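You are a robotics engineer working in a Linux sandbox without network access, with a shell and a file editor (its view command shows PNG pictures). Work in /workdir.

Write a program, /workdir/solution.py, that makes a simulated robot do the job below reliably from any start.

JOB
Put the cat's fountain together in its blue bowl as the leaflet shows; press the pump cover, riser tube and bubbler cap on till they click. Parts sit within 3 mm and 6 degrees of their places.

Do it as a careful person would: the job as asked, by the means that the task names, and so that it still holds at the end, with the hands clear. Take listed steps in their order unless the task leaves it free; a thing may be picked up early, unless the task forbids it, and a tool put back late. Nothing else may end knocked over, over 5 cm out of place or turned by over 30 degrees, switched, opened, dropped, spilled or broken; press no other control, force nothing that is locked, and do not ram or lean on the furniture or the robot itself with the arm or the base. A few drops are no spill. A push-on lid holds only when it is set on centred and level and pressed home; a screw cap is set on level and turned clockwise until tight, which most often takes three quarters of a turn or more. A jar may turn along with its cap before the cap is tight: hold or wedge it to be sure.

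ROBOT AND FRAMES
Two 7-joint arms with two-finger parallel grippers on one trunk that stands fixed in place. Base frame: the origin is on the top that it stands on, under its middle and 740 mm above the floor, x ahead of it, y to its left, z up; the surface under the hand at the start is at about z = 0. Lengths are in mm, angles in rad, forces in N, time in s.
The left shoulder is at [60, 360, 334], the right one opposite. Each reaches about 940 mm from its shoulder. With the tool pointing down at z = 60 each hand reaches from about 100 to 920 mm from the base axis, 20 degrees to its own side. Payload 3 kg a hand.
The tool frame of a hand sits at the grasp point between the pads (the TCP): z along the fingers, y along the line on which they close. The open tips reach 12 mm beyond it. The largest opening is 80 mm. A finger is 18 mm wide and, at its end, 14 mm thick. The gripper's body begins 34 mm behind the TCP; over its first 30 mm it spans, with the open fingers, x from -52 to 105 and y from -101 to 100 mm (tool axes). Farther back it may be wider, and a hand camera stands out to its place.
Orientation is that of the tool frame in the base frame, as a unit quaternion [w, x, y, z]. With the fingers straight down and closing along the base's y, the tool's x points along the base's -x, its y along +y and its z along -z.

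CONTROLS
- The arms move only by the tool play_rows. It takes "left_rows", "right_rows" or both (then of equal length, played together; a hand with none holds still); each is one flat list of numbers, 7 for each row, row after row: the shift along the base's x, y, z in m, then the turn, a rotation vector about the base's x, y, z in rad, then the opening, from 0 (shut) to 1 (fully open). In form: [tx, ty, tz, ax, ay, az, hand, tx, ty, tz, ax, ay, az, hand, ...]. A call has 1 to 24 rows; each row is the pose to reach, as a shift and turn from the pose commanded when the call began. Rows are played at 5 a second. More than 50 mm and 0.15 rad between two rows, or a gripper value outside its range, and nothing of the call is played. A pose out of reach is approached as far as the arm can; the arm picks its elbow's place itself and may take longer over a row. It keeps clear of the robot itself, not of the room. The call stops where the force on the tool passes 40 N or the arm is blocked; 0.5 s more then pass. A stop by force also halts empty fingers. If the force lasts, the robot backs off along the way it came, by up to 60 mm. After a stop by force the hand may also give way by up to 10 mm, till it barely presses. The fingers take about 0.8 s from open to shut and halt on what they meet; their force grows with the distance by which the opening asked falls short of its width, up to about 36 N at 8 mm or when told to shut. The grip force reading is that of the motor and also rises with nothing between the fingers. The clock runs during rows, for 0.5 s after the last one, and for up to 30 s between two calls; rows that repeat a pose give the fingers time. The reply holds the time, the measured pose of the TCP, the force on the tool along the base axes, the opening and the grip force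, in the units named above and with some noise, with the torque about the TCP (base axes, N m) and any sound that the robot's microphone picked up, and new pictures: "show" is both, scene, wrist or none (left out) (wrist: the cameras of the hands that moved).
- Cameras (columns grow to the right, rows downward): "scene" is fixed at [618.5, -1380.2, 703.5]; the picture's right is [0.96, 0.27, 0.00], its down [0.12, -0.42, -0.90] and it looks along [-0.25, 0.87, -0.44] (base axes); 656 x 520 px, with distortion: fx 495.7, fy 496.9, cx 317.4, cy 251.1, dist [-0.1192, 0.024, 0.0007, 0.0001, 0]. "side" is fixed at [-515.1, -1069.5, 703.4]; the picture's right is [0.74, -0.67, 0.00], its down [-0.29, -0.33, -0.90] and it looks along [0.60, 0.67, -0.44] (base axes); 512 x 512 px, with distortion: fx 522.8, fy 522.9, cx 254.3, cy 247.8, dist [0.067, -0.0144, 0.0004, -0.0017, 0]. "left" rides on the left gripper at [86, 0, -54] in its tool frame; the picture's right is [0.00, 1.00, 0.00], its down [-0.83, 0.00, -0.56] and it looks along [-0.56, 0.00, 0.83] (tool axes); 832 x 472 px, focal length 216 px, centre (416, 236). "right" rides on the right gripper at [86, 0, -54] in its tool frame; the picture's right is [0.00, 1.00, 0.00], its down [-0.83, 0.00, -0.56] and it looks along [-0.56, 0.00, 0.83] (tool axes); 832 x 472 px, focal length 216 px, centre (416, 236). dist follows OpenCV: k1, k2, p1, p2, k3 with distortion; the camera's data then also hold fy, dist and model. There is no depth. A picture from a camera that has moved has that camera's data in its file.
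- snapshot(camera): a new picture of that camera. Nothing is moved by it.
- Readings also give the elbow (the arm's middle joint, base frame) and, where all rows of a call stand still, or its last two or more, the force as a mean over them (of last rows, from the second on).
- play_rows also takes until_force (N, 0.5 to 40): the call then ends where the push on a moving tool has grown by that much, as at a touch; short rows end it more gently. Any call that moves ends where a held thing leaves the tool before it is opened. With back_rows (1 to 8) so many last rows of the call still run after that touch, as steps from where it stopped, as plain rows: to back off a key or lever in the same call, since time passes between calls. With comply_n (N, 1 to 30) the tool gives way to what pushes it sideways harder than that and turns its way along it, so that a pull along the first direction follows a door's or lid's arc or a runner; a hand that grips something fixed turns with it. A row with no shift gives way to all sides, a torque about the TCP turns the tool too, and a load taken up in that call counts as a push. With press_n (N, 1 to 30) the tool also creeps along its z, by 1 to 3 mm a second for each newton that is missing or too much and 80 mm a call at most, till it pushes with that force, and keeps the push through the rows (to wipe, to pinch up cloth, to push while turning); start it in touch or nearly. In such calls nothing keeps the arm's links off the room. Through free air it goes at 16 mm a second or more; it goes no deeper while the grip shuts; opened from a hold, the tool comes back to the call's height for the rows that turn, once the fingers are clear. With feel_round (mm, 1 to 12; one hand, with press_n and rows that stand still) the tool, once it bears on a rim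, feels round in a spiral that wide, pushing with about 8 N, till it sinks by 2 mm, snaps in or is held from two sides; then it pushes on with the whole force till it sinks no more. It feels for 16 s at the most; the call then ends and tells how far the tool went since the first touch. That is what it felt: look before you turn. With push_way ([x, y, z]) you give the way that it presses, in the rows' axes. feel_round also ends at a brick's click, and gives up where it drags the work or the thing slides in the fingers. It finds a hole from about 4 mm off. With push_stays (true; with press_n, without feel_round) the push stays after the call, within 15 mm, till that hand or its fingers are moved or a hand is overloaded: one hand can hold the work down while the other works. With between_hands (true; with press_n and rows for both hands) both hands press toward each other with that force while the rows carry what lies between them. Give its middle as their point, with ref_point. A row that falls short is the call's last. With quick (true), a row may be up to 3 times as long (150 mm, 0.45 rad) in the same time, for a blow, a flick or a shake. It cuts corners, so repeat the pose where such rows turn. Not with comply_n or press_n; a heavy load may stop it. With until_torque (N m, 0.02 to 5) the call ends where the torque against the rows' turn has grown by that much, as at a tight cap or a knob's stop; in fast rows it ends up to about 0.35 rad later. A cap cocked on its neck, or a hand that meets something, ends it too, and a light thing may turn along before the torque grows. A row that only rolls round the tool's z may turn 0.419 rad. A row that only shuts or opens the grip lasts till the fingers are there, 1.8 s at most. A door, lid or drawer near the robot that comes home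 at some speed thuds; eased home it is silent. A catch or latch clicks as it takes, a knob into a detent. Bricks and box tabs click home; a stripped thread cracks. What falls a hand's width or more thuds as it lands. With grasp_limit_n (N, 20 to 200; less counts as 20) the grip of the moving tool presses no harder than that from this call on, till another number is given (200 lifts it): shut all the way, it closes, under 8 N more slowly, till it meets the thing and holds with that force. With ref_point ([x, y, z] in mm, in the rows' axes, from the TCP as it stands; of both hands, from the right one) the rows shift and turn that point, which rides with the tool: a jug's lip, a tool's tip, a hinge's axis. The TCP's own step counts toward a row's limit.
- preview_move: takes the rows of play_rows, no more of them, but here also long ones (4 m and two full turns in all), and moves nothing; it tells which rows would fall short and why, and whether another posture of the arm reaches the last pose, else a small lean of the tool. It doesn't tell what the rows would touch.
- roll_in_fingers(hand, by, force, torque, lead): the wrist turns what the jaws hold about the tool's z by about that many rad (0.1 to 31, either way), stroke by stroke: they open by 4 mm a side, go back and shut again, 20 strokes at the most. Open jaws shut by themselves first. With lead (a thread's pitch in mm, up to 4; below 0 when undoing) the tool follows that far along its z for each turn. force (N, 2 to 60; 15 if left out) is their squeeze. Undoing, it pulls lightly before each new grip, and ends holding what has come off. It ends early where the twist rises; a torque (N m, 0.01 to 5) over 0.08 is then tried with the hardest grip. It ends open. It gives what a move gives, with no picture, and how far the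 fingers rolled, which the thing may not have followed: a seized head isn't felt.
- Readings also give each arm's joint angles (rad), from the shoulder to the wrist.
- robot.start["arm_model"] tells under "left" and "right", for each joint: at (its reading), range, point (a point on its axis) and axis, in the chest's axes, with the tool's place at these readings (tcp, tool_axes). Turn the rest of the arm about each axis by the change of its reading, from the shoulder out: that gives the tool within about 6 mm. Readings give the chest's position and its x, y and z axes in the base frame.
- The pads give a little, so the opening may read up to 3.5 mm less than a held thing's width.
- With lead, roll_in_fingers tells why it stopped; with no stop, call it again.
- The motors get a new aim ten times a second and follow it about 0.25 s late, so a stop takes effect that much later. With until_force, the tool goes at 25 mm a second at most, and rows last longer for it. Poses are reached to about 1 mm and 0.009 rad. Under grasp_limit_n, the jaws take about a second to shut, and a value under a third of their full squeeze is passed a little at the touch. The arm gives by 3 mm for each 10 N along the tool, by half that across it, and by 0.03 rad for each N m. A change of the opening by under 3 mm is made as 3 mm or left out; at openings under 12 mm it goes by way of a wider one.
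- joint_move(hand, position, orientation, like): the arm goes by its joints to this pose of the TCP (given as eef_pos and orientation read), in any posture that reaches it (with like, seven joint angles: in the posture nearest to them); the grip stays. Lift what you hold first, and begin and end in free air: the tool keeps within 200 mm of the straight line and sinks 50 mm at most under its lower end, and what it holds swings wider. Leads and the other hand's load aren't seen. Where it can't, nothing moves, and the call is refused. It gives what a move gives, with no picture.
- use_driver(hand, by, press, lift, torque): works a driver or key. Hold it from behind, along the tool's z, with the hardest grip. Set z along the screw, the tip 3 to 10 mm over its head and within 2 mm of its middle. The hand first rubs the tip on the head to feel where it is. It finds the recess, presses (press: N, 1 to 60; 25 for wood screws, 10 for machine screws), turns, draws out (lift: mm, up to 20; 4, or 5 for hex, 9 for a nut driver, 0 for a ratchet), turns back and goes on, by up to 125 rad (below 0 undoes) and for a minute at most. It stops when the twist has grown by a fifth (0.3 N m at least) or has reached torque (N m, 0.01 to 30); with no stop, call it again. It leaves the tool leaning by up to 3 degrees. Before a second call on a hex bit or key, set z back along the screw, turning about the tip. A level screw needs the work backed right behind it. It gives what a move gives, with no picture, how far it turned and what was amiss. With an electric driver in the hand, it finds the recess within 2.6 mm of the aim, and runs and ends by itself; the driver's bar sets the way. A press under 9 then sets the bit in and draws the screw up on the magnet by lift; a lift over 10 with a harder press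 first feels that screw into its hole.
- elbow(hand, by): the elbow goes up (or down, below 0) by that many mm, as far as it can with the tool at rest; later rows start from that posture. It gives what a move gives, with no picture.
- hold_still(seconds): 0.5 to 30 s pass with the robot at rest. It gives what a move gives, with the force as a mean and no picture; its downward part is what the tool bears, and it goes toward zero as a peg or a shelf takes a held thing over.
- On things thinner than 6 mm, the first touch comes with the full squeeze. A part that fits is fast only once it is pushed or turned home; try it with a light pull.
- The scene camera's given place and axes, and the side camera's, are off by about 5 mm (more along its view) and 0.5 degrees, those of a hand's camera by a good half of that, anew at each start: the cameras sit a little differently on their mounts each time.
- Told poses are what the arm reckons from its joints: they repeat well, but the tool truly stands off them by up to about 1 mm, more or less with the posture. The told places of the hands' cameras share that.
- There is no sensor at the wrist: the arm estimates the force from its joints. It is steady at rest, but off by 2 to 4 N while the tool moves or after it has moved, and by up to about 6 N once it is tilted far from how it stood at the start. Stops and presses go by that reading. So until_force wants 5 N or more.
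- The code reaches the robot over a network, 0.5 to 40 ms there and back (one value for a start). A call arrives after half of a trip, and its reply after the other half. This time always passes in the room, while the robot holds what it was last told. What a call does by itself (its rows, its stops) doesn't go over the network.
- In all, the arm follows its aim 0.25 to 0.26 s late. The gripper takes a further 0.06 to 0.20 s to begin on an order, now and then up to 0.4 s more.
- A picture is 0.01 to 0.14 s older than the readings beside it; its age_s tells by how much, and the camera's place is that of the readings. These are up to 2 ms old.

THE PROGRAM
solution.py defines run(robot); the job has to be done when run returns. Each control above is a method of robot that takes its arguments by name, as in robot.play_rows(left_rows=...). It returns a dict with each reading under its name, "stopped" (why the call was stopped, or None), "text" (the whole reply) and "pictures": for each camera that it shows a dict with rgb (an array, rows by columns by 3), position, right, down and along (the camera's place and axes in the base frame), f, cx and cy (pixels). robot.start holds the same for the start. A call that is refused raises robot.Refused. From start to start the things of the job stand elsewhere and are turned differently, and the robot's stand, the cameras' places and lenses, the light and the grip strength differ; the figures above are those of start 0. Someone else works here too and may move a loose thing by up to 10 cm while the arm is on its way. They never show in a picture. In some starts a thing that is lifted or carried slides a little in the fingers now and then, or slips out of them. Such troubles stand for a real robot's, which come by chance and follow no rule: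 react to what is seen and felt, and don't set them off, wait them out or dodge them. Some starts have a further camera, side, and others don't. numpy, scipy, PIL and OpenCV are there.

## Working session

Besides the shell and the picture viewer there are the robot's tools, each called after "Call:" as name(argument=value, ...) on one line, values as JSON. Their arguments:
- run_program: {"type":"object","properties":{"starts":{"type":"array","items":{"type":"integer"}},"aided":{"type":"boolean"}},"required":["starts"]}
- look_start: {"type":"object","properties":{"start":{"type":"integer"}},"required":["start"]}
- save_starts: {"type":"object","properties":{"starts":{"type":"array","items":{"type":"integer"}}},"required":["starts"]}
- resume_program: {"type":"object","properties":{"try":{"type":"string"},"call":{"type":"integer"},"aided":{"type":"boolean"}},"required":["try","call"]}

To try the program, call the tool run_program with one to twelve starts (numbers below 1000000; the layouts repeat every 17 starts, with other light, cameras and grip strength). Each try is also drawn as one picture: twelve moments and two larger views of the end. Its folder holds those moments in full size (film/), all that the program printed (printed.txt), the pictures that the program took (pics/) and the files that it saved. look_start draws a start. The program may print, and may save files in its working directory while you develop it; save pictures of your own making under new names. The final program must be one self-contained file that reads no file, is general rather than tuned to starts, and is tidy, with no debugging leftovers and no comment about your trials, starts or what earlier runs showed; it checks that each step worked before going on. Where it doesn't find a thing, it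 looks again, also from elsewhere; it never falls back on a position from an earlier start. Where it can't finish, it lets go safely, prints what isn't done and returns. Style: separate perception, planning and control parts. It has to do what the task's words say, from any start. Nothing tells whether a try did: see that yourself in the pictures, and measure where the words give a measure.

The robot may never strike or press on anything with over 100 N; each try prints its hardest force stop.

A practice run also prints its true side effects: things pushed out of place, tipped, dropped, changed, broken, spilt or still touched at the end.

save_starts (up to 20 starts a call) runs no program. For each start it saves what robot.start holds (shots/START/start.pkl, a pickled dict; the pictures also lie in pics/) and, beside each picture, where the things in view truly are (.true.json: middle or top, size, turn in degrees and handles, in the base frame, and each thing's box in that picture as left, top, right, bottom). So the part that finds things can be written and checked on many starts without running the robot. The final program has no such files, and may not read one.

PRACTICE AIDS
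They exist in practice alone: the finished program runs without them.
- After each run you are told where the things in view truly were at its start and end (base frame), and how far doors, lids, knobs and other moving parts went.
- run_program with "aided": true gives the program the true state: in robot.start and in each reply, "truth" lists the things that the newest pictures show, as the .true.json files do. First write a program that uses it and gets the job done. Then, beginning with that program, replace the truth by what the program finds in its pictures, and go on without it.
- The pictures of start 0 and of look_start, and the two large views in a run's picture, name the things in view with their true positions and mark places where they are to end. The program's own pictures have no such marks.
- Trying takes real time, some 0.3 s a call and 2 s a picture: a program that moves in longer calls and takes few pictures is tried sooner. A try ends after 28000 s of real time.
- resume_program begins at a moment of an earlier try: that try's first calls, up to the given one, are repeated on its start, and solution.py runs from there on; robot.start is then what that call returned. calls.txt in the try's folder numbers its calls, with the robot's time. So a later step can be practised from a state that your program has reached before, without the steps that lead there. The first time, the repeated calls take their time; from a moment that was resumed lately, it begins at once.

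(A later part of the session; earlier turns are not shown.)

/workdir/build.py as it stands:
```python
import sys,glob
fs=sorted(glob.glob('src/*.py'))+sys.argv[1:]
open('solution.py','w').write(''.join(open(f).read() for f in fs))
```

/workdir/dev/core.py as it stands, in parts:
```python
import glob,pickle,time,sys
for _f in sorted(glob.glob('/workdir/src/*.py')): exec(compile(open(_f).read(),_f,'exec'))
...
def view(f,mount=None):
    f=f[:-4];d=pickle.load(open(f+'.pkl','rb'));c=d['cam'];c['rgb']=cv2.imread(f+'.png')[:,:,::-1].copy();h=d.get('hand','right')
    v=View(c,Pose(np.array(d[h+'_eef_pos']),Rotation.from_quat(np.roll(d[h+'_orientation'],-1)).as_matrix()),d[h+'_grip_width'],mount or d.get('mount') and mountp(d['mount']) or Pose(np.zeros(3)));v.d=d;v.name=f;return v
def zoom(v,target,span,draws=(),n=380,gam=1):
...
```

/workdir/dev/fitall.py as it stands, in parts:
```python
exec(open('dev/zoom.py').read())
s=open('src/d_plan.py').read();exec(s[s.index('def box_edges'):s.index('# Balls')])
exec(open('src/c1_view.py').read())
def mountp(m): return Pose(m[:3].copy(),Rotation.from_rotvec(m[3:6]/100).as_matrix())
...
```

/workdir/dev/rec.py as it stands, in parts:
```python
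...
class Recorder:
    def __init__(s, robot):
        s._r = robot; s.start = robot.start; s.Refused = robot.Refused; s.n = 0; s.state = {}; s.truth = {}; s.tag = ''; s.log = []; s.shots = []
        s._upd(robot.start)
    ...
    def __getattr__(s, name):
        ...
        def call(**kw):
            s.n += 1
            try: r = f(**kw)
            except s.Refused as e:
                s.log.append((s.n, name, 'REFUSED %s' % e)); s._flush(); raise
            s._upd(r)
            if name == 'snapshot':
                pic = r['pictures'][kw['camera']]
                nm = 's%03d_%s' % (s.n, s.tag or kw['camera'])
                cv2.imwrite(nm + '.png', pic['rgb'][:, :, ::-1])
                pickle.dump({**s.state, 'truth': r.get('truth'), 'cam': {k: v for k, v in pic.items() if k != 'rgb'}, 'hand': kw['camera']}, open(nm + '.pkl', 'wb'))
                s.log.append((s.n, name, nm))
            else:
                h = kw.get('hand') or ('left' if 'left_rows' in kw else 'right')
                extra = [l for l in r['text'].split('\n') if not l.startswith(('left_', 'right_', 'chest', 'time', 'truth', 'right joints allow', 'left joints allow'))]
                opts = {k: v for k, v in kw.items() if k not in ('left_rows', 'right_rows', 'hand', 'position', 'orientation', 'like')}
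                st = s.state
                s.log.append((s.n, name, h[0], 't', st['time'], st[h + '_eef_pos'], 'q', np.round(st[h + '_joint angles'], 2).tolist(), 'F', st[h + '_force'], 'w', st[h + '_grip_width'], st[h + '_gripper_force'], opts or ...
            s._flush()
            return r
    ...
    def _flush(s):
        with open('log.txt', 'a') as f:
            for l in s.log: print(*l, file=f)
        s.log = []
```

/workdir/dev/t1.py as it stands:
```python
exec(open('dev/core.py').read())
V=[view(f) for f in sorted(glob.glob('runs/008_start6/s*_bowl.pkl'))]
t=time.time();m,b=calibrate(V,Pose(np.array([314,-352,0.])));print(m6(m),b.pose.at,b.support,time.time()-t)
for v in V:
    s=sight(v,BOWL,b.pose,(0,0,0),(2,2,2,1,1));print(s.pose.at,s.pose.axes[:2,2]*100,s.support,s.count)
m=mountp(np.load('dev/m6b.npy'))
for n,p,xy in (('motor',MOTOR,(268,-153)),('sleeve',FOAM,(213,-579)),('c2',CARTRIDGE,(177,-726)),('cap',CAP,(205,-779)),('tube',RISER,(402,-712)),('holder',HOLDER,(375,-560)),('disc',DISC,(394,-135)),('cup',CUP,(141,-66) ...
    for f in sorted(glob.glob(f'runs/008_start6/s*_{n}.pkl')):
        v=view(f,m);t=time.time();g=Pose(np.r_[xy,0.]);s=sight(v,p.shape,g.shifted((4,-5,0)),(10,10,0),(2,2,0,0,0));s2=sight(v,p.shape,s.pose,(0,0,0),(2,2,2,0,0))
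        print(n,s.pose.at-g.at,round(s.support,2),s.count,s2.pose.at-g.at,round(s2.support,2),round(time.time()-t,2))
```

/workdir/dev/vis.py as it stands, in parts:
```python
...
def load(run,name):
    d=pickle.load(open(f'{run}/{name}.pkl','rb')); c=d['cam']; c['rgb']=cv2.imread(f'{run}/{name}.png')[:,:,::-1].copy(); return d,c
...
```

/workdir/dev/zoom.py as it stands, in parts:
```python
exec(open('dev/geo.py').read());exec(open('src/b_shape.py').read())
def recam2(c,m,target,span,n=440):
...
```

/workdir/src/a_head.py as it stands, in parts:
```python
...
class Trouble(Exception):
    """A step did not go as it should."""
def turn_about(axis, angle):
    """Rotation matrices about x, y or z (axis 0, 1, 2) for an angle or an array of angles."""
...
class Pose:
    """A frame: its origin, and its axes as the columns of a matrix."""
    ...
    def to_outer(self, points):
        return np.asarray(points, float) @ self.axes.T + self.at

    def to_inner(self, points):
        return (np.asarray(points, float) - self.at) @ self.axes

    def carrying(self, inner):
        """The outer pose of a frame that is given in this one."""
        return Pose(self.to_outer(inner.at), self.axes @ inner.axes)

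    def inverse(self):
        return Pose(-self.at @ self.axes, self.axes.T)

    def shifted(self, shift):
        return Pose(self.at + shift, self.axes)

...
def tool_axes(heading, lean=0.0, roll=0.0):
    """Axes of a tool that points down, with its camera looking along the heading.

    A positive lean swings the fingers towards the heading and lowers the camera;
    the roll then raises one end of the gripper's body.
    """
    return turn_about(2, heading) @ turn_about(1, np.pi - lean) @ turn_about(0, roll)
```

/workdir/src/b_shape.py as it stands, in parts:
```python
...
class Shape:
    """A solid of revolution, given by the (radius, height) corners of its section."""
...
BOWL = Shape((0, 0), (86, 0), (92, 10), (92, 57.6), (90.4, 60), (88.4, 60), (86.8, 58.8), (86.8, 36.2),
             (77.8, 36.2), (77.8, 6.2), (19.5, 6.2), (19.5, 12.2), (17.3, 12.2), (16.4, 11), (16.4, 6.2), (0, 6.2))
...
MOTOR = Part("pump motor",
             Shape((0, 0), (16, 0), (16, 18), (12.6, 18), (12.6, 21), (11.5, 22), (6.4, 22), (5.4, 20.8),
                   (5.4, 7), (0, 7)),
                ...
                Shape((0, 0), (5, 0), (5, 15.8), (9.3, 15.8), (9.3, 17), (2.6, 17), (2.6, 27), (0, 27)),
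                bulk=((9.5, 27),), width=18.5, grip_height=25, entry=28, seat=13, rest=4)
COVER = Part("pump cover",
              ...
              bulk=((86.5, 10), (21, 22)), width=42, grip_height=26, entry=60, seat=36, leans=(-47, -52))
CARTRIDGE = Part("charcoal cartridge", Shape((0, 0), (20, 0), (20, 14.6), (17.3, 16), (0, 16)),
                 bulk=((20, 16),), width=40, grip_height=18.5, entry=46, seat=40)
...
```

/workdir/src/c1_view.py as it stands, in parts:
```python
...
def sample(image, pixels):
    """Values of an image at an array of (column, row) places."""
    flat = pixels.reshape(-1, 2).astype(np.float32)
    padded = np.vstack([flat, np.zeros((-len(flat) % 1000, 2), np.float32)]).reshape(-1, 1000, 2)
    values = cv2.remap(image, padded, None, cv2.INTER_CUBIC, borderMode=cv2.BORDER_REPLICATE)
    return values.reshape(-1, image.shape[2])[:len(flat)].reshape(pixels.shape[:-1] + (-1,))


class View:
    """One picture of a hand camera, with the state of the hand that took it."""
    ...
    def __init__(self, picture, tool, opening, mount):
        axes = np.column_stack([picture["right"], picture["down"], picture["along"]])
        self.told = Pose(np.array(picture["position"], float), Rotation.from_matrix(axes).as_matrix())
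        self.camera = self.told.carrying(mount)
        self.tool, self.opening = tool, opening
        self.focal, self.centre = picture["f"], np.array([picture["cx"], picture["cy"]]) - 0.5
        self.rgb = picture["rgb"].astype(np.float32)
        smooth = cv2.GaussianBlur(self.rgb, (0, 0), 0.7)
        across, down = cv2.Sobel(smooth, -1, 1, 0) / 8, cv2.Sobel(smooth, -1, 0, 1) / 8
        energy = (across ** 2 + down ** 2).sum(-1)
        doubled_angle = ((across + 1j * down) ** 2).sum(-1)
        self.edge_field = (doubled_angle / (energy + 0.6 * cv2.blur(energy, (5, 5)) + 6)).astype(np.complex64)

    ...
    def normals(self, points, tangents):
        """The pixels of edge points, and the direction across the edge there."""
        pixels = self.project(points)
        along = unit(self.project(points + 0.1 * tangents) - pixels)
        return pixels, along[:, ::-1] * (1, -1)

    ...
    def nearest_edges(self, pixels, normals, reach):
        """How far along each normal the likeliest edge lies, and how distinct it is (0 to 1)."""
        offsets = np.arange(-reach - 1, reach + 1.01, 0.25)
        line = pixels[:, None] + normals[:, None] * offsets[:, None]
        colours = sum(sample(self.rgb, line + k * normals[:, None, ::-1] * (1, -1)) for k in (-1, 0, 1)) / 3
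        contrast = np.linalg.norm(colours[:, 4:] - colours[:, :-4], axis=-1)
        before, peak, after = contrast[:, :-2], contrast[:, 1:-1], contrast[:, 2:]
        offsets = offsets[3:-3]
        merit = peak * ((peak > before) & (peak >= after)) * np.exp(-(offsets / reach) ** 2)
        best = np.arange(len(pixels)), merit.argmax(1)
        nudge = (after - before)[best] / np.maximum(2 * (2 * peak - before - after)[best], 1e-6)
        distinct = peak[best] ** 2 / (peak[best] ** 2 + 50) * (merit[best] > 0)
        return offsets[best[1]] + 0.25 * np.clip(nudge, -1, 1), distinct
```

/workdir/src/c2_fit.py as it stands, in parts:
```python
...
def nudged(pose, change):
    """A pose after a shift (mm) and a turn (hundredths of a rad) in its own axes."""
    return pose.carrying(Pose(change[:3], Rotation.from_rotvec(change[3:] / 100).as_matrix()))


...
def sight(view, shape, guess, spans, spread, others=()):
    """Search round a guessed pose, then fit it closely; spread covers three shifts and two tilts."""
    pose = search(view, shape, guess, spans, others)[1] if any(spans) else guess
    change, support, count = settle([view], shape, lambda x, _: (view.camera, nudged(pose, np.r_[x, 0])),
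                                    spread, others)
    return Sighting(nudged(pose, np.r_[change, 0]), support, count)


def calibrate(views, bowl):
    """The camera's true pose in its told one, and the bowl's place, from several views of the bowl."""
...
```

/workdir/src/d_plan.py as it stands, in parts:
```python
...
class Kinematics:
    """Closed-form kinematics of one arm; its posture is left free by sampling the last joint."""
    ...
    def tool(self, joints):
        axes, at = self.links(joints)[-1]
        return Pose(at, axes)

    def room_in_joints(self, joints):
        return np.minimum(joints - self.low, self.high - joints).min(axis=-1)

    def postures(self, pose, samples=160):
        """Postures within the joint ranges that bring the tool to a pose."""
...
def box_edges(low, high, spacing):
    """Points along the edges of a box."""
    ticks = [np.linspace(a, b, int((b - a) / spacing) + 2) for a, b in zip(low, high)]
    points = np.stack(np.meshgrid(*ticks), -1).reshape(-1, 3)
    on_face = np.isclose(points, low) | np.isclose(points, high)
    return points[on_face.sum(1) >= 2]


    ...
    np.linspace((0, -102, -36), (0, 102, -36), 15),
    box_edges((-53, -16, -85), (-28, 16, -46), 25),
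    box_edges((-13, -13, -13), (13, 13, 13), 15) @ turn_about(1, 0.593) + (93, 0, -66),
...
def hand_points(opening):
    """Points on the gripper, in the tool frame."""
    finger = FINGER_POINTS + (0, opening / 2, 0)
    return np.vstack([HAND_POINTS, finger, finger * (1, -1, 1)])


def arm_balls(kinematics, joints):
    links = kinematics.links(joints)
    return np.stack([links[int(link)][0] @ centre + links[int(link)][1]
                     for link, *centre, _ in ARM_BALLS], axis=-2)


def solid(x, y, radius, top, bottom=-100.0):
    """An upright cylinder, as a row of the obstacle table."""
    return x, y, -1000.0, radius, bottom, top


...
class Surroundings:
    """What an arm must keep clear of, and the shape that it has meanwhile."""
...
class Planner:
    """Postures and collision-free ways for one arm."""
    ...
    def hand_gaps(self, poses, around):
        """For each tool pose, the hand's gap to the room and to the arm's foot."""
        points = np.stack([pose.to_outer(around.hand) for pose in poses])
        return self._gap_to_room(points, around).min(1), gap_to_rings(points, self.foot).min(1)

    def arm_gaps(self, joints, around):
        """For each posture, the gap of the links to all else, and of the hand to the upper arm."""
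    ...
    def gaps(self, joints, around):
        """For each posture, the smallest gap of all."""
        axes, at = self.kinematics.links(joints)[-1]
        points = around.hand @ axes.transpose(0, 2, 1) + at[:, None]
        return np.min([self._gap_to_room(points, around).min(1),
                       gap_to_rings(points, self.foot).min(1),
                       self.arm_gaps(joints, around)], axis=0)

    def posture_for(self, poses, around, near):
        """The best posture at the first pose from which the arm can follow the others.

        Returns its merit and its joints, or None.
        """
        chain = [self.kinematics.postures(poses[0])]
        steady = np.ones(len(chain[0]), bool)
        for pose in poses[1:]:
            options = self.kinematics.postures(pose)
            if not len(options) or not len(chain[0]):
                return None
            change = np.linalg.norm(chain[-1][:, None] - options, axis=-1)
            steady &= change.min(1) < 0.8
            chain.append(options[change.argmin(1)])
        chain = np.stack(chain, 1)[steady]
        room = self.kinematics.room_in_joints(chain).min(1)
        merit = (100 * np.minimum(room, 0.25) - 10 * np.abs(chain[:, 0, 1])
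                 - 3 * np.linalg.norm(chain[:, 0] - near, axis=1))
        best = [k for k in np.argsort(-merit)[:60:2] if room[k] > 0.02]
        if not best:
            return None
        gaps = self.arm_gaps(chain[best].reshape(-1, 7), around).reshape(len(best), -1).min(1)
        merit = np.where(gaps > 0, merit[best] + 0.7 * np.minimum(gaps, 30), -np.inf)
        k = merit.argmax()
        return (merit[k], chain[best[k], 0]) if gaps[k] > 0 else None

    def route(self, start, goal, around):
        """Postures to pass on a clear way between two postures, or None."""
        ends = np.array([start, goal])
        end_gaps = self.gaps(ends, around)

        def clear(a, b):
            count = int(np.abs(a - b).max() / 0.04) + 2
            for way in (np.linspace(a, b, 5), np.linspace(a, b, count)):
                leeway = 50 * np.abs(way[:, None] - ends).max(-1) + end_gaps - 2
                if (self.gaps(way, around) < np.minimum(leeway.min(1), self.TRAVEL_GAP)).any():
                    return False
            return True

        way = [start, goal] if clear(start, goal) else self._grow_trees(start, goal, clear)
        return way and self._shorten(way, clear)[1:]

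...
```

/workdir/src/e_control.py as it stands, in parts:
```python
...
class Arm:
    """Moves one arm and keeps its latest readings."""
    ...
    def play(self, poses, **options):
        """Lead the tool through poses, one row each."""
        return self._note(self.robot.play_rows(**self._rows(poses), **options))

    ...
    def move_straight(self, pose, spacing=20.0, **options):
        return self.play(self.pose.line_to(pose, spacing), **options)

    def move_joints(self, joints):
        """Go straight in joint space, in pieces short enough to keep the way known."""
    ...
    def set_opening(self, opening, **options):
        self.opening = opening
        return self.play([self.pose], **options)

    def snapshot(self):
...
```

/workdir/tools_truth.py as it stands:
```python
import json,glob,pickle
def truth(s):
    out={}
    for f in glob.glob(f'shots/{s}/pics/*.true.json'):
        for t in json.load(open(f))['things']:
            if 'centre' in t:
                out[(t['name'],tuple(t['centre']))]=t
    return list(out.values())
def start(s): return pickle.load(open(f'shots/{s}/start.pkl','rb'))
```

```bash
cd /workdir; python3 - <<'EOF'
s=open('src/c1_view.py').read()
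s=s.replace("""        colours = sum(sample(self.rgb, line + k * normals[:, None, ::-1] * (1, -1)) for k in (-1, 0, 1)) / 3
        contrast = np.linalg.norm(colours[:, 4:] - colours[:, :-4], axis=-1)
""","""        light = sum(sample(self.light, line + k * normals[:, None, ::-1] * (1, -1)) for k in (-1, 0, 1)) / 3
        level = np.sqrt(np.maximum(light, 1)).mean(axis=1, keepdims=True)
        contrast = np.linalg.norm((light[:, 4:] - light[:, :-4]) / (2 * level + 10), axis=-1)
""")
s=s.replace("""        smooth = cv2""","""        self.light = self.rgb ** 2
        smooth = cv2""")
open('src/c1_view.py','w').write(s)
EOF
python3 dev/t1.py | head -12
cat > dev/t3.py <<'EOF'
exec(open('dev/core.py').read())
from tools_truth import *
st=start(6);K=Kinematics(st['arm_model']['right'],st['chest position']);P=Planner(K);print(K.low,K.high)
ar=Surroundings([],900,np.array([[0,2000,0.]]),hand_points(40))
for lean in (0,-10,-20,10):
  print('lean',lean)
  for z in (25,90,125,150,180):
    row=[]
    for R in (160,190,220,250,280,310,350,400,450,500,550):
        p=Pose(np.array([60+R*.8,-360-R*.6,z]),tool_axes(np.arctan2(.6,-.8),np.radians(lean)))
        Q=K.postures(p,400);Q=Q[K.room_in_joints(Q)>.04]
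        if len(Q): Q=Q[P.arm_gaps(Q,ar)>0]
        a=np.abs(Q[:,4]) if len(Q) else np.zeros(0)
        row.append(''.join('#' if ((a>=l)&(a<l+.42)).any() else '.' for l in np.arange(0,2.9,.42)))
    print('%3d'%z,' '.join(row))
EOF
PYTHONPATH=. python3 dev/t3.py
```

```text
[-0.55  0.22  3.9   0.12 -0.03 -0.1 ] [ 311.38 -348.37    0.  ] 0.6302673816680908 1.609874963760376
[ 311.35 -348.23    0.19] [-0.31  0.05] 0.7008655071258545 1014
[ 311.4  -348.29    0.04] [-0.17  0.02] 0.7142527103424072 1007
[ 311.3  -348.33   -0.01] [-0.24  0.07] 0.649522602558136 1018
[ 311.43 -348.14    0.28] [-0.33  0.04] 0.6894090175628662 1012
[ 311.4  -348.43   -0.04] [-0.27  0.11] 0.6884620785713196 928
[ 311.48 -348.47   -0.12] [-0.23  0.03] 0.6803416609764099 922
[ 311.45 -348.42    0.05] [-0.31  0.08] 0.647339940071106 918
motor [-0.32  0.81 -0.  ] 0.72 383 [-0.04  1.32 -0.55] 0.73 0.04
motor [-0.13  0.79 -0.  ] 0.65 417 [-0.14  0.7  -0.87] 0.67 0.05
motor [-0.19  0.49 -0.  ] 0.83 299 [-0.85  0.49 -0.34] 0.83 0.03
sleeve [-0.06 -0.39 -0.  ] 0.74 360 [-0.07 -0.1  -0.33] 0.74 0.05Traceback (most recent call last):
  File "/workdir/dev/t3.py", line 1, in <module>
    exec(open('dev/core.py').read())
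    ~~~~^^^^^^^^^^^^^^^^^^^^^^^^^^^^
  File "<string>", line 2, in <module>
  File "/workdir/src/a_head.py", line 10, in <module>
    import cv2
ModuleNotFoundError: No module named 'cv2'
```

```bash
cd /workdir; sed -i 's/^import glob,pickle,time,sys/import glob,pickle,time,sys\nsys.path.insert(0,"\/workdir")/' dev/core.py; python3 dev/t3.py
```

```text
[-2.86 -1.73 -2.86  0.1  -2.86 -0.58 -3.65] [2.86 1.73 2.86 3.04 2.86 3.12 2.08]
lean 0
 25 .....## ....### ....### ..##### .###### ####### ####### ####### #####.. #####.. #####..
 90 ....... ......# ....### ....### ..##### ####### #####.# ####... ####... ####... #####..
125 ....... ......# .....## .....## ..##..# ####..# ####... ####... ####... ####... ####...
150 ......# ......# ......# ......# ..##... ####... ####... ####... ####... ####... ####...
180 ....... ....... ....... ....... ..##... ####... ####... ####... ####... ####... ####...
lean -10
 25 ....... ......# .....## .....## ....### ###.### ###.### ####### ####### ####### #####..
 90 ....... ......# .....## ....### ...#### ..##### ####### ####### ####### #####.# #####..
125 ....... ......# .....## ....### ....### ...#### ####### ####### #####.# #####.. #####..
150 ....... ......# .....## .....## .....## ...#.## ####### ####..# ####... #####.. #####..
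180 ....... ......# ......# .....## .....## ..##..# ####..# ####... ####... #####.. ####...
lean -20
 25 ....... ....... ....... .....## .....## .....## .....## ##...## ###.### ####### #######
 90 ....... ....... ....... ......# .....## ....### .##.### ###.### ####### ####### #######
125 ....... ....... ......# .....## ....### ....### ..##### ####### ####### ####### #######
150 ....... ....... ......# .....## ....### ...#### ..##### ####### ####### ####### #######
180 ....... ....... ......# .....## ....### ....### ..##### ####### ####### ####### #####..
lean 10
 25 ....### ....### ..##### .###### ####### ####### ####... ####... ####... ####... ####...
 90 .....## .....## ......# ..##..# ####... ####... ####... ####... ####... ####... ####...
125 ....... ....... ....... ..##... ####... ####... ####... ####... ####... ####... ####...
150 ....... ....... ....... ..##... ####... ####... ####... ####... ####... ####... ####...
180 ....... ....... ....... .##.... ####... ####... ####... ####... ####... ####... ####...
```

```bash
cd /workdir; python3 - <<'EOF'
s=open('src/d_plan.py').read()
s=s.replace("box_edges((-53, -16, -85), (-28, 16, -46), 25)","box_edges((-53, -16, -85), (-28, 16, -46), 13)")
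s=s.replace("""- 3 * np.linalg.norm(chain[:, 0] - near, axis=1))""","""- np.linalg.norm((chain[:, 0] - near) * (4, 4, 4, 4, 5, 4, 1), axis=1))""")
s=s.replace('''    def route(self, start''','''    def best_path(self, paths, around, near, least_gap=1.5):
        """Among several paths of the tool, the best that is clear: (its index, the first posture)."""
        found = []
        for index, path in enumerate(paths):
            room, foot = (gaps.min() for gaps in self.hand_gaps(path, around))
            choice = room >= least_gap and foot >= 1.0 and self.posture_for(path, around, near)
            if choice:
                found.append((choice[0] + 1.5 * min(room, 15) + min(foot, 10), index, choice[1]))
        return max(found)[1:] if found else None

    def route(self, start''')
open('src/d_plan.py','w').write(s)
s=open('dev/rec.py').read()
s=s.replace("'hand': kw['camera']}","'hand': kw['camera'], **s.extra}").replace("s.shots = []","s.extra = {}")
s+='''
    def note(s, *a):
        s.log.append(('   #',) + a); s._flush()
def m6(p): return np.r_[p.at, 100 * Rotation.from_matrix(p.axes).as_rotvec()]
def tiltof(p): return np.degrees(p.axes[:2, 2])
'''
open('dev/rec.py','w').write(s)
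EOF
cat > dev/x1.py <<'EOF'

HEADINGS=np.radians(np.arange(0,360,20))
def upright(at,h=0.): return Pose(np.array(at,float),turn_about(2,h))
def heading_of(p): return np.arctan2(-p.axes[0,1],p.axes[1,1])
class X:
    def __init__(s,robot):
        s.r=robot=Recorder(robot);rd=dict(robot.start);s.L,s.a=Arm(robot,'left',rd),Arm(robot,'right',rd);s.P=Planner(s.a.kinematics)
        s.mount=Pose(np.zeros(3));s.done=[];T=robot.truth
        s.at={}
        for n,t in T.items():
            if 'size' in t: s.at[n]=np.r_[t['centre'][:2],t['foot_top_z'][0]]
        s.part={p.name:p for p in STEPS};s.part['c1']=s.part['c2']=CARTRIDGE
        s.bowl=upright(s.at['fountain bowl']);s.wells=[];s.qb=s.a.joints
    def look(s,tag):
        s.r.tag=tag;s.r.extra=dict(mount=m6(s.mount).tolist());return View(s.a.snapshot(),s.a.pose,s.a.width,s.mount)
    def around(s,opening,without=None,held=None):
        x,y,_=s.bowl.at;rings=[(x,y,86.8,92,-100,60),(x,y,77.8,92,-100,36),solid(x,y,80,6),solid(x,y,19.5,12),solid(*s.at['impeller stand'][:2],19,4),solid(*s.at['impeller stand'][:2],9,11)]
        for n,p in s.part.items():
            if n in s.at and n!=without: rings+=[solid(*s.at[n][:2],r,s.at[n][2]+h) for r,h in p.bulk]
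        hand=hand_points(opening)
        if held:
            p,pose=held;hand=np.vstack([hand,pose.to_outer((turn_about(2,np.arange(16)*.39)@np.array([(r,0,z) for r,h in p.bulk for z in (0,h)]).T).transpose(0,2,1).reshape(-1,3))])
        return Surroundings(rings,500,arm_balls(s.L.kinematics,s.L.joints),hand)
    def go(s,q,ar):
        way=s.P.route(s.a.joints,q,ar)
        if not way: raise Trouble('no way')
        for w in way: s.a.move_joints(w)
    def stack(s): return [(BOWL,s.bowl)]+[(s.part[n].shape,upright(s.at[n])) for n in s.done]
    def start(s):
        PL=Planner(s.L.kinematics);ar=s.around(80);ar.other_arm=arm_balls(s.a.kinematics,s.a.joints)
        _,q=PL.best_path([[Pose(np.array([400,300,250.]),tool_axes(0))]],ar,s.L.joints)
        for w in PL.route(s.L.joints,q,ar): s.L.move_joints(w)
        V=[];ar=s.around(80);c=s.bowl.at;out=np.arctan2(c[1]+360,c[0]-60)+np.pi
        for d,off in ((0,0),(1.4,0),(-1.4,0),(0,-60)):
            h=out+d;k,q=s.P.best_path([[Pose(c+[off*np.cos(h),off*np.sin(h),90],tool_axes(h))]],ar,s.a.joints if V else np.array([0,0,0,2.8,2.7,-.3,0]))
            s.go(q,ar);V.append(s.look('cal'))
        s.mount,b=calibrate(V,s.bowl);s.bowl=b.pose;s.r.note('cal',m6(s.mount),b.pose.at,b.support);s.qb=s.a.joints
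    def install(s,n):
        p=s.part[n];a=s.a;note=s.r.note;note('=====',n)
        goal=s.bowl.at+[0,0,p.seat]
        if p is CARTRIDGE: goal=s.wells[n=='c2']*[1,1,0]+[0,0,p.seat]
        top=max([60]+[s.at[m][2]+s.part[m].shape.height for m in s.done if p is not CARTRIDGE])
        over=max(top+6 if p not in (MOTOR,IMPELLER,COVER,FOAM,RISER) else 66,p.entry+6)
        op=min(p.width+20,80);t0=time.time()
        for lean in p.leans:
            g=Pose(np.array([0,0,p.grip_height]),tool_axes(0,np.radians(lean)))
            H=HEADINGS
            if p is CARTRIDGE: d=s.bowl.at-goal;H=np.arctan2(d[1],d[0])+np.radians([45,60,-45,-60,120,-120,135,-135])
            put=s.P.best_path([[upright(goal*[1,1,0]+[0,0,z],h).carrying(g) for z in np.linspace(over,p.seat-1,4)] for h in H],s.around(p.width+8,n),s.qb)
            if not put: note('no put',lean);continue
            hp=H[put[0]];G=HEADINGS if p is not HOLDER else hp+np.radians([25,205])
            rise=p.shape.height-p.grip_height+28
            take=s.P.best_path([[upright(s.at[n]+[0,0,z],h).carrying(g) for z in (rise,0,35,70)] for h in G],s.around(op,n),put[1])
            if take: break
            note('no take',lean)
        else: raise Trouble('no grasp')
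        h=G[take[0]];note('lean',lean,'h',np.degrees([h,hp]),take[1],put[1],time.time()-t0)
        s.go(take[1],s.around(80));a.set_opening(op)
        v=s.look('pre_'+n.split()[-1]);tr=s.r.truth[n];k=sight(v,p.shape,upright(np.r_[tr['centre'][:2],p.rest],h),(6,6,0),(2,2,.5,0,0));note('seen',k.pose.at,k.support,'truth',tr['centre'])
        if np.linalg.norm(k.pose.at-s.at[n])>8: s.at[n]=k.pose.at;return s.install(n)
        s.at[n]=k.pose.at*[1,1,0]+[0,0,p.rest];T=upright(s.at[n],h).carrying(g)
        a.move_straight(T.shifted((0,0,rise-8)));a.move_straight(T,8,until_force=10)
        a.set_opening(0,grasp_limit_n=p.squeeze);note('grip',a.width,a.pose.at-T.at)
        def inhand(v,held,tag):
            k=sight(v,p.shape,v.tool.carrying(held),(4,0,4),(2,.5,2,1,3));r=v.tool.inverse().carrying(k.pose);note(tag,g.carrying(r).at,tiltof(g.carrying(r)),round(k.support,2),k.count);return r
        held=inhand(s.look('grip_'+n.split()[-1]),g.inverse(),'held0')
        a.move_straight(a.pose.shifted((0,0,70)),12)
        s.go(put[1],s.around(p.width,n,(p,held)));s.qb=a.joints
        for z in (over,p.entry+3):
            v=s.look('over_'+n.split()[-1]);held=inhand(v,held,'held');st=s.stack();mine=[(p.shape,v.tool.carrying(held))]
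            b=sight(v,BOWL,s.bowl,(3,3,0),(2,2,1,0,0),st[1:]+mine);note('bowl',b.pose.at,round(b.support,2),b.count);dz=b.pose.at[2];aim=b.pose.at
            m={IMPELLER:MOTOR,COVER:MOTOR,RISER:COVER,DISC:RISER,CUP:RISER,CAP:RISER}.get(p)
            if m or p is CARTRIDGE:
                sh,at=(m.shape,s.at[m.name]) if m else (WELL,goal*[1,1,0]+[0,0,36])
                k=sight(v,sh,upright(at+[0,0,dz]),(3,3,0),(2,2,.2,0,0),[x for x in st if x[0] is not sh]+mine);note('target',k.pose.at,round(k.support,2),k.count);aim=k.pose.at
            nom=Pose(held.at,g.inverse().axes)
            T=lambda z:upright([aim[0],aim[1],z+dz],hp).carrying(nom.inverse())
            if z==over and over>p.entry+8:
                a.move_straight(T(over));a.move_straight(T(p.entry+3),8,until_force=8)
        a.move_straight(T(p.entry+3));foot=lambda:a.pose.to_outer(held.at)-[aim[0],aim[1],dz];note('entry',foot())
        dist=p.entry+3-p.seat+2;r=a.move_straight(T(p.seat-2),max(2,dist/23),until_force=8);note('down',foot(),a.force)
        if p.clicks or foot()[2]>p.seat+2.5:
            for f in ((10,20,30) if p.clicks else (8,)):
                r=a.play([a.pose]*8,press_n=f,push_way=[0,0,-1],**({} if p.clicks else dict(feel_round=3)));note('press',f,foot(),a.force)
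                if 'click' in r['text']: break
        v=s.look('home_'+n.split()[-1]);held=inhand(v,held,'held');note('foot',foot(),s.r.truth[n])
        a.set_opening(p.width+8);a.move_straight(a.pose.shifted((0,0,min(p.shape.height-p.grip_height+28,146-a.pose.at[2]))),10)
        v=s.look('after_'+n.split()[-1]);k=sight(v,p.shape,upright([aim[0],aim[1],p.seat+dz]),(3,3,4),(2,2,2,2,2),s.stack());note('after',k.pose.at-[0,0,dz],tiltof(k.pose),round(k.support,2),s.r.truth[n])
        s.at[n]=np.r_[k.pose.at[:2],p.seat];s.done.append(n)
        if p is HOLDER: s.wells=[s.at[n]+[0,y,0] for y in (55,-55)]
        up=a.pose.shifted((0,0,max(0,min(146,top+35)-a.pose.at[2])));a.move_straight(up)
        pickle.dump((m6(s.mount),s.bowl.at,s.at,s.done,s.wells,s.qb),open('state_%d.pkl'%len(s.done),'wb'));note('saved',len(s.done))
ORDER=[p.name for p in STEPS];ORDER[6:8]=['c1','c2']
def run(robot):
    x=X(robot)
    if RESUME:
        m,b,x.at,x.done,x.wells,x.qb=pickle.load(open(RESUME,'rb'));x.mount=nudged(Pose(np.zeros(3)),m);x.bowl=upright(b)
    else: x.start()
    for n in ORDER[len(x.done):UPTO]: x.install(n)
RESUME=None;UPTO=5
EOF
python3 build.py dev/rec.py dev/x1.py; python3 -c "import solution"
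```

```text
(no output)
```

Call:
run_program(starts=[6], aided=true)

```text
start 6: the program crashed; ended at 58 s after 37 calls; force stops 1, the hardest at 40 N; side effects: none; picture: runs/009_start6/film.png
truly, at the start (base frame, mm): fountain bowl middle [311.0, -349.0, 30.0], turned -90.0 degrees; pump motor middle [268.0, -153.0, 11.0], turned -87.0 degrees; impeller middle [167.0, -494.0, 18.0], turned -110.0 degrees; foam sleeve middle [213.0, -579.0, 13.0], turned -87.0 degrees; filter holder middle [375.0, -560.0, 11.0], turned -65.0 degrees; charcoal cartridge middle [129.0, -559.0, 8.0], turned -75.0 degrees; charcoal cartridge middle [177.0, -726.0, 8.0], turned -99.0 degrees; drinking disc middle [394.0, -135.0, 11.0], turned -94.0 degrees; spout cup middle [141.0, -66.0, 14.0], turned -77.0 degrees; pump cover middle [151.0, -191.0, 15.0], turned -125.0 degrees; riser tube middle [402.0, -712.0, 35.0], turned -120.0 degrees; bubbler cap middle [205.0, -779.0, 8.0], turned -102.0 degrees; fountain leaflet middle [607.0, -278.0, 133.0], turned -90.0 degrees; impeller stand middle [167.0, -494.0, 6.0], turned -110.0 degrees
truly, at the end (base frame, mm): fountain bowl middle [308.0, -348.0, 30.0], turned -92.0 degrees; pump motor middle [308.0, -348.0, 17.0], turned -114.0 degrees; impeller middle [167.0, -494.0, 18.0], turned -110.0 degrees; foam sleeve middle [213.0, -579.0, 13.0], turned -87.0 degrees; filter holder middle [375.0, -560.0, 11.0], turned -65.0 degrees; charcoal cartridge middle [129.0, -559.0, 8.0], turned -75.0 degrees; charcoal cartridge middle [177.0, -726.0, 8.0], turned -99.0 degrees; drinking disc middle [394.0, -135.0, 11.0], turned -94.0 degrees; spout cup middle [141.0, -66.0, 14.0], turned -77.0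 degrees; pump cover middle [151.0, -191.0, 15.0], turned -125.0 degrees; riser tube middle [402.0, -712.0, 35.0], turned -120.0 degrees; bubbler cap middle [205.0, -779.0, 8.0], turned -102.0 degrees; impeller stand middle [167.0, -494.0, 6.0], turned -110.0 degrees; yellow t-shirt middle [416.0, 261.0, 2.0], its own corners (two of the hem, then the upper outer ends) [[166.0, 398.0, 2.0], [207.0, 67.0, 2.0], [561.0, 24.0, 3.0], [499.0, 525.0, 3.0]], the middle of its top edge [617.0, 285.0, 2.0], 100% lying open; fountain leaflet middle [607.0, -278.0, 133.0], turned -90.0 degrees; white clothespin middle [235.0, 15.0, 8.0], turned 14.0 degrees
Traceback (most recent call last):
  File "solution.py", line 848, in run
    for n in ORDER[len(x.done):UPTO]: x.install(n)
                                      ~~~~~~~~~^^^
  File "solution.py", line 805, in install
    else: raise Trouble('no grasp')
          ^^^^^^^^^^^^^^^^^^^^^^^^^
<run_path>.Trouble: no grasp
```

```bash
cd /workdir; cut -c1-420 runs/009_start6/log.txt | tail -42
```

```text
   # lean 0 h [220. 200.] [ 0.39  0.39  0.55  2.54  2.47 -0.33  0.85] [-0.65  0.23  0.85  2.67  2.64 -0.36  0.31] 0.34928131103515625
15 joint_move r t 24.8 [403.2, -30.7, 304.3] q [0.51, -0.2, 0.48, 2.46, 2.21, -0.18, 0.7] F [1.2, 1.7, -1.5] w 79.9 0.0   ['head pan, tilt: [-0.611, 1.093]']
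16 joint_move r t 26.5 [267.6, -152.6, 49.9] q [0.38, 0.4, 0.56, 2.54, 2.47, -0.34, 0.86] F [1.6, -1.0, 0.1] w 79.9 0.0   ['head pan, tilt: [-0.611, 1.093]']
17 play_rows r t 27.4 [267.7, -152.7, 49.8] q [0.38, 0.4, 0.57, 2.54, 2.47, -0.34, 0.86] F [1.7, -1.1, 0.0] w 52.1 0.0   ['head pan, tilt: [-0.611, 1.093]']
18 snapshot s018_pre_motor
   # seen [ 267.63 -152.16   -0.2 ] 0.7608155012130737 truth [268.0, -153.0, 11.0]
19 play_rows r t 28.3 [268.2, -152.6, 42.6] q [0.42, 0.4, 0.53, 2.55, 2.44, -0.3, 0.89] F [0.8, -0.7, 0.8] w 52.1 0.1   ['head pan, tilt: [-0.611, 1.093]']
20 play_rows r t 29.6 [266.8, -152.0, 21.7] q [0.58, 0.45, 0.4, 2.54, 2.37, -0.25, 0.99] F [1.5, -1.0, 0.9] w 52.1 0.1 {'until_force': 10}  ['head pan, tilt: [-0.611, 1.093]']
21 play_rows r t 31.3 [267.0, -152.1, 21.5] q [0.58, 0.45, 0.39, 2.54, 2.37, -0.25, 0.99] F [1.6, -0.7, 1.1] w 31.0 30.0 {'grasp_limit_n': 40.0}  ['head pan, tilt: [-0.611, 1.093]']
   # grip 31.0 [-0.63  0.06 -0.5 ]
22 snapshot s022_grip_motor
   # held0 [ 1.28 -0.54 -0.25] [-1.39  0.11] 0.72 355
23 play_rows r t 33.1 [267.3, -152.3, 91.7] q [0.17, 0.3, 0.76, 2.54, 2.61, -0.43, 0.69] F [1.0, -0.9, -0.3] w 31.0 29.9   ['head pan, tilt: [-0.611, 1.093]']
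24 joint_move r t 34.7 [319.1, -270.9, 164.5] q [-0.18, -0.2, 1.0, 2.81, 2.48, -0.37, 0.22] F [0.7, 0.9, -1.2] w 31.0 29.8   ['head pan, tilt: [-0.611, 1.093]']
25 joint_move r t 36.2 [310.5, -347.9, 88.2] q [-0.64, 0.22, 0.84, 2.67, 2.64, -0.36, 0.3] F [2.1, 0.0, 0.1] w 31.0 29.8   ['head pan, tilt: [-0.611, 1.093]']
26 snapshot s026_over_motor
   # held [ 1.89 -0.6  -0.8 ] [-1.89  0.45] 0.65 354
   # bowl [ 310.46 -347.93    0.  ] 0.69 932
27 play_rows r t 37.2 [311.9, -347.7, 88.7] q [-0.65, 0.23, 0.84, 2.67, 2.65, -0.36, 0.3] F [1.7, -0.5, -0.6] w 31.0 30.2   ['head pan, tilt: [-0.611, 1.093]']
28 play_rows r t 39.9 [312.8, -348.2, 38.0] q [-0.21, 0.34, 0.47, 2.69, 2.36, -0.21, 0.65] F [2.1, -0.7, 0.7] w 31.0 30.2 {'until_force': 8}  ['head pan, tilt: [-0.611, 1.093]']
29 snapshot s029_over_motor
   # held [ 1.97 -0.59 -0.6 ] [-1.74  0.45] 0.56 354
   # bowl [ 310.34 -348.07   -0.19] 0.64 743
30 play_rows r t 40.9 [312.8, -348.4, 36.8] q [-0.2, 0.34, 0.46, 2.69, 2.36, -0.21, 0.66] F [1.3, -0.8, 1.2] w 31.0 30.1   ['head pan, tilt: [-0.611, 1.093]']
   # entry [ 0.35 -0.4  14.39]
31 play_rows r t 42.5 [311.3, -347.8, 31.8] q [-0.13, 0.35, 0.4, 2.69, 2.34, -0.19, 0.69] F [-0.5, -2.7, 3.1] w 30.7 29.2 {'until_force': 8} stopped in row 6 (right hand): the force on the tool changed by as much as was asked; the commanded pose now lies on the row's line, as far along as the tool got ['head pan, tilt: [-0.611, 1.093]', "stopped in row 6 (right hand): the force on the tool changed by as much as was a
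   # down [-1.18  0.09  9.39] [-0.5 -2.7  3.1]
32 play_rows r t 54.4 [308.0, -347.7, 25.7] q [-0.05, 0.35, 0.34, 2.7, 2.32, -0.16, 0.73] F [0.3, -1.4, -0.5] w 30.5 29.6 {'press_n': 8, 'push_way': [0, 0, -1], 'feel_round': 3} stopped in row 8 (right hand): the force on the tool passed its limit at 40 N (the readings are from after the stop); the commanded pose is now the measured one ['the right tool went since the first touch: [-3.5, 0.7, -6.1]', 'head pan, tilt:
   # press 8 [-4.48  0.23  3.29] [ 0.3 -1.4 -0.5]
33 snapshot s033_home_motor
   # held [ 1.55 -0.58  1.33] [-1.23  0.12] 0.59 339
   # foot [-4.08  0.37  5.22] {'name': 'pump motor', 'centre': [308.0, -348.0, 17.0], 'size': [32.0, 32.0, 22.0], 'yaw': -114.0, 'tilt': 0, 'foot_top_z': [6.0, 28.0]}
34 play_rows r t 55.5 [308.0, -347.8, 25.7] q [-0.05, 0.35, 0.33, 2.7, 2.32, -0.16, 0.73] F [0.1, -0.7, 0.5] w 40.6 0.0   ['head pan, tilt: [-0.611, 1.093]', 'stops so far: 1, the hardest at 40 N']
35 play_rows r t 56.6 [308.0, -348.6, 54.2] q [-0.36, 0.3, 0.62, 2.7, 2.41, -0.26, 0.59] F [1.8, -0.5, -1.0] w 40.6 0.2   ['head pan, tilt: [-0.611, 1.093]', 'stops so far: 1, the hardest at 40 N']
36 snapshot s036_after_motor
   # after [ 307.89 -347.03    5.99] [0.17 0.08] 0.64 {'name': 'pump motor', 'centre': [308.0, -348.0, 17.0], 'size': [32.0, 32.0, 22.0], 'yaw': -114.0, 'tilt': 0, 'foot_top_z': [6.0, 28.0]}
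37 play_rows r t 57.9 [308.1, -348.7, 95.0] q [-0.72, 0.21, 0.92, 2.68, 2.67, -0.37, 0.28] F [1.8, -0.7, -1.7] w 40.6 0.0   ['head pan, tilt: [-0.611, 1.093]', 'stops so far: 1, the hardest at 40 N']
   # saved 1
   # ===== impeller
   # no put 0
   # no put -10
   # no put 10
```

```bash
cd /workdir; cat > dev/t4.py <<'EOF'
exec(open('dev/core.py').read())
ims=[];raw=[]
for f,at in (('s018_pre_motor',(267.6,-152.2,0)),('s022_grip_motor',(267.6,-152.2,0)),('s029_over_motor',(311,-348,16)),('s033_home_motor',(308,-348,6))):
    v=view(f'runs/009_start6/{f}.pkl');g=Pose(np.array(at,float))
    for sp in ((2,2,0,0,0),(2,2,2,0,0),(2,2,2,2,2)):
        k=sight(v,MOTOR.shape,g,(3,3,0),sp);print(f,k.pose.at,np.degrees(k.pose.axes[:2,2]),round(k.support,2),v.tool.to_inner(k.pose.at),np.degrees(v.tool.axes[:2,2]))
    ims.append(zoom(v,g.at+[0,0,11],60,[(MOTOR.shape,k.pose)],gam=.5));raw.append(zoom(v,g.at+[0,0,11],60,gam=.5))
put(ims+raw,4)
EOF
python3 dev/t4.py; grep cal runs/009_start6/log.txt; sed -n '/^3[12] /p' runs/009_start6/log.txt | cut -c200-
```

```text
s018_pre_motor [ 267.79 -152.05   -0.  ] [0. 0.] 0.75 [ 0.67 -0.38 49.8 ] [-0.22 -0.08]
s018_pre_motor [ 267.56 -152.23   -0.3 ] [0. 0.] 0.76 [ 0.38 -0.39 50.1 ] [-0.22 -0.08]
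s018_pre_motor [ 266.94 -152.64   -0.71] [0.84 0.45] 0.82 [-0.36 -0.47 50.51] [-0.22 -0.08]
s022_grip_motor [ 267.03 -151.46   -0.  ] [0. 0.] 0.63 [ 0.37 -0.54 21.5 ] [ 0.25 -0.03]
s022_grip_motor [ 266.67 -151.75   -0.31] [0. 0.] 0.64 [-0.09 -0.55 21.81] [ 0.25 -0.03]
s022_grip_motor [ 265.87 -152.37   -0.67] [0.87 0.64] 0.72 [-1.1  -0.59 22.16] [ 0.25 -0.03]
s029_over_motor [ 312.45 -347.92   16.  ] [0. 0.] 0.51 [-0.23 -0.38 22.  ] [0. 0.]
s029_over_motor [ 313.08 -347.67   16.48] [ 0. -0.] 0.55 [ 0.45 -0.4  21.52] [0. 0.]
s029_over_motor [ 312.76 -347.67   16.38] [ 0.41 -0.18] 0.55 [ 0.15 -0.51 21.62] [0. 0.]
s033_home_motor [ 308.33 -347.01    6.  ] [0. 0.] 0.59 [ 0.62 -0.52 19.7 ] [-0.23 -0.04]
s033_home_motor [ 308.31 -347.02    5.99] [0. 0.] 0.58 [ 0.61 -0.52 19.71] [-0.23 -0.04]
s033_home_motor [ 307.91 -347.24    5.79] [0.23 0.28] 0.59 [ 0.16 -0.45 19.91] [-0.23 -0.04]
7 snapshot s007_cal
9 snapshot s009_cal
11 snapshot s011_cal
14 snapshot s014_cal
   # cal [-0.35  0.47  3.62  0.12 -0.14  0.07] [ 310.63 -348.07    0.  ] 0.6680683493614197
ed by as much as was asked; the commanded pose now lies on the row's line, as far along as the tool got ['head pan, tilt: [-0.611, 1.093]', "stopped in row 6 (right hand): the force on the tool changed by as much as was asked; the commanded pose now lies on the row's line, as far along as the tool got"]
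ht hand): the force on the tool passed its limit at 40 N (the readings are from after the stop); the commanded pose is now the measured one ['the right tool went since the first touch: [-3.5, 0.7, -6.1]', 'head pan, tilt: [-0.611, 1.093]', 'stops so far: 1, the hardest at 40 N', 'stopped in row 8 (right hand): the force on the tool passed its limit at 40 N (the readings are from after the stop); the commanded pose is now the measured one']
```

View /workdir/pics/a.png

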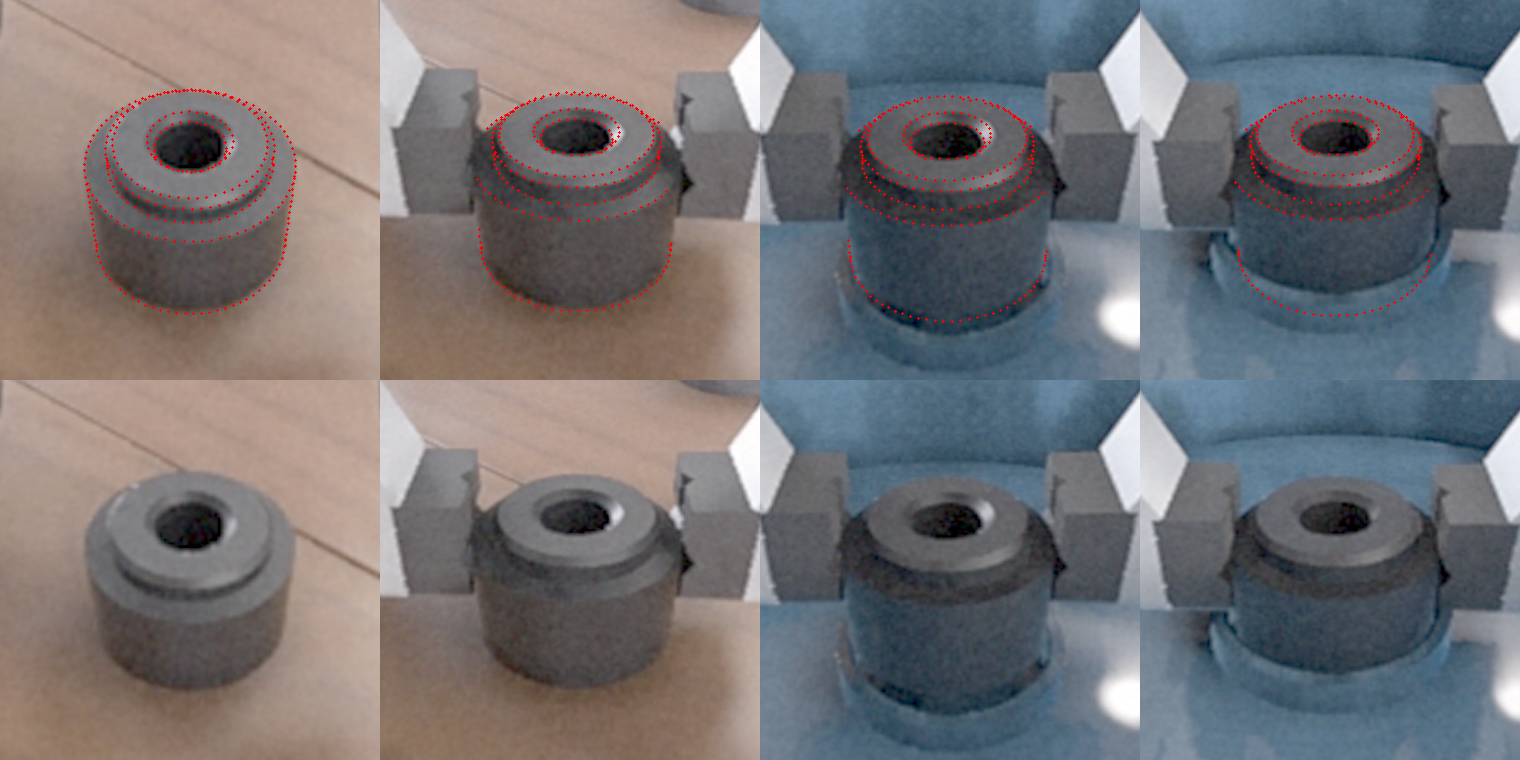

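```bash
cd /workdir
python3 - <<'EOF'
s=open('src/b_shape.py').read()
s=s.replace("Shape((0, 0), (16, 0), (16, 18)","Shape((0, 0), (15, 0), (16, 1), (16, 18)").replace("grip_height=25, entry=28, seat=13","grip_height=30, entry=28, seat=12.5").replace("Shape((0, 0), (20, 0), (20, 14.6)","Shape((0, 0), (19, 0), (20, 1), (20, 14.6)")
open('src/b_shape.py','w').write(s)
s=open('dev/rec.py').read()
s=s.replace("'right joints allow',","'right joints allow', 'head pan', 'stopped in', 'stops so',").replace("r['stopped'] or ''","(r['stopped'] or '')[:90]")
open('dev/rec.py','w').write(s)
s=open('dev/x1.py').read()
s=s.replace("(2,.5,2,1,3))","(2,.7,2,.2,.4))")
s=s.replace("for z in (over,p.entry+3):","for z in (over,p.entry+8):")
s=s.replace("b=sight(v,BOWL,s.bowl,(3,3,0),(2,2,1,0,0),st[1:]+mine);","b=sight(v,BOWL,s.bowl,(6,6,0),(2,2,1,0,0),st[1:]+mine);sh=(b.pose.at-s.bowl.at)*[1,1,0];s.bowl=s.bowl.shifted(sh);goal=goal+sh;s.at.update({m:s.at[m]+sh for m in s.done});st=s.stack();")
s=s.replace("""            if z==over and over>p.entry+8:
                a.move_straight(T(over));a.move_straight(T(p.entry+3),8,until_force=8)
""","""            if z==over:
                if over<p.entry+12: break
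                a.play([T(z) for z in np.linspace(over-2,p.entry+8,int((over-p.entry)/8)+1)],until_force=10)
""")
s=s.replace("dist=p.entry+3-p.seat+2;r=a.move_straight(T(p.seat-2),max(2,dist/23),until_force=8)","r=a.play([T(z) for z in np.linspace(p.entry+1.5,p.seat-1.5,min(24,int((p.entry-p.seat)/1.5)+3))],until_force=15)")
s=s.replace("if p.clicks or foot()[2]>p.seat+2.5:","if p.clicks and 'click' not in r['text']:")
s=s.replace("RESUME=None","RESUME='/workdir/runs/009_start6/state_1.pkl'")
open('dev/x1.py','w').write(s)
EOF
python3 build.py dev/rec.py dev/x1.py; python3 -c "import solution"; tail -3 runs/009_start6/calls.txt
```

```text
35 56.6 s play_rows
36 56.6 s snapshot
37 57.9 s play_rows
```

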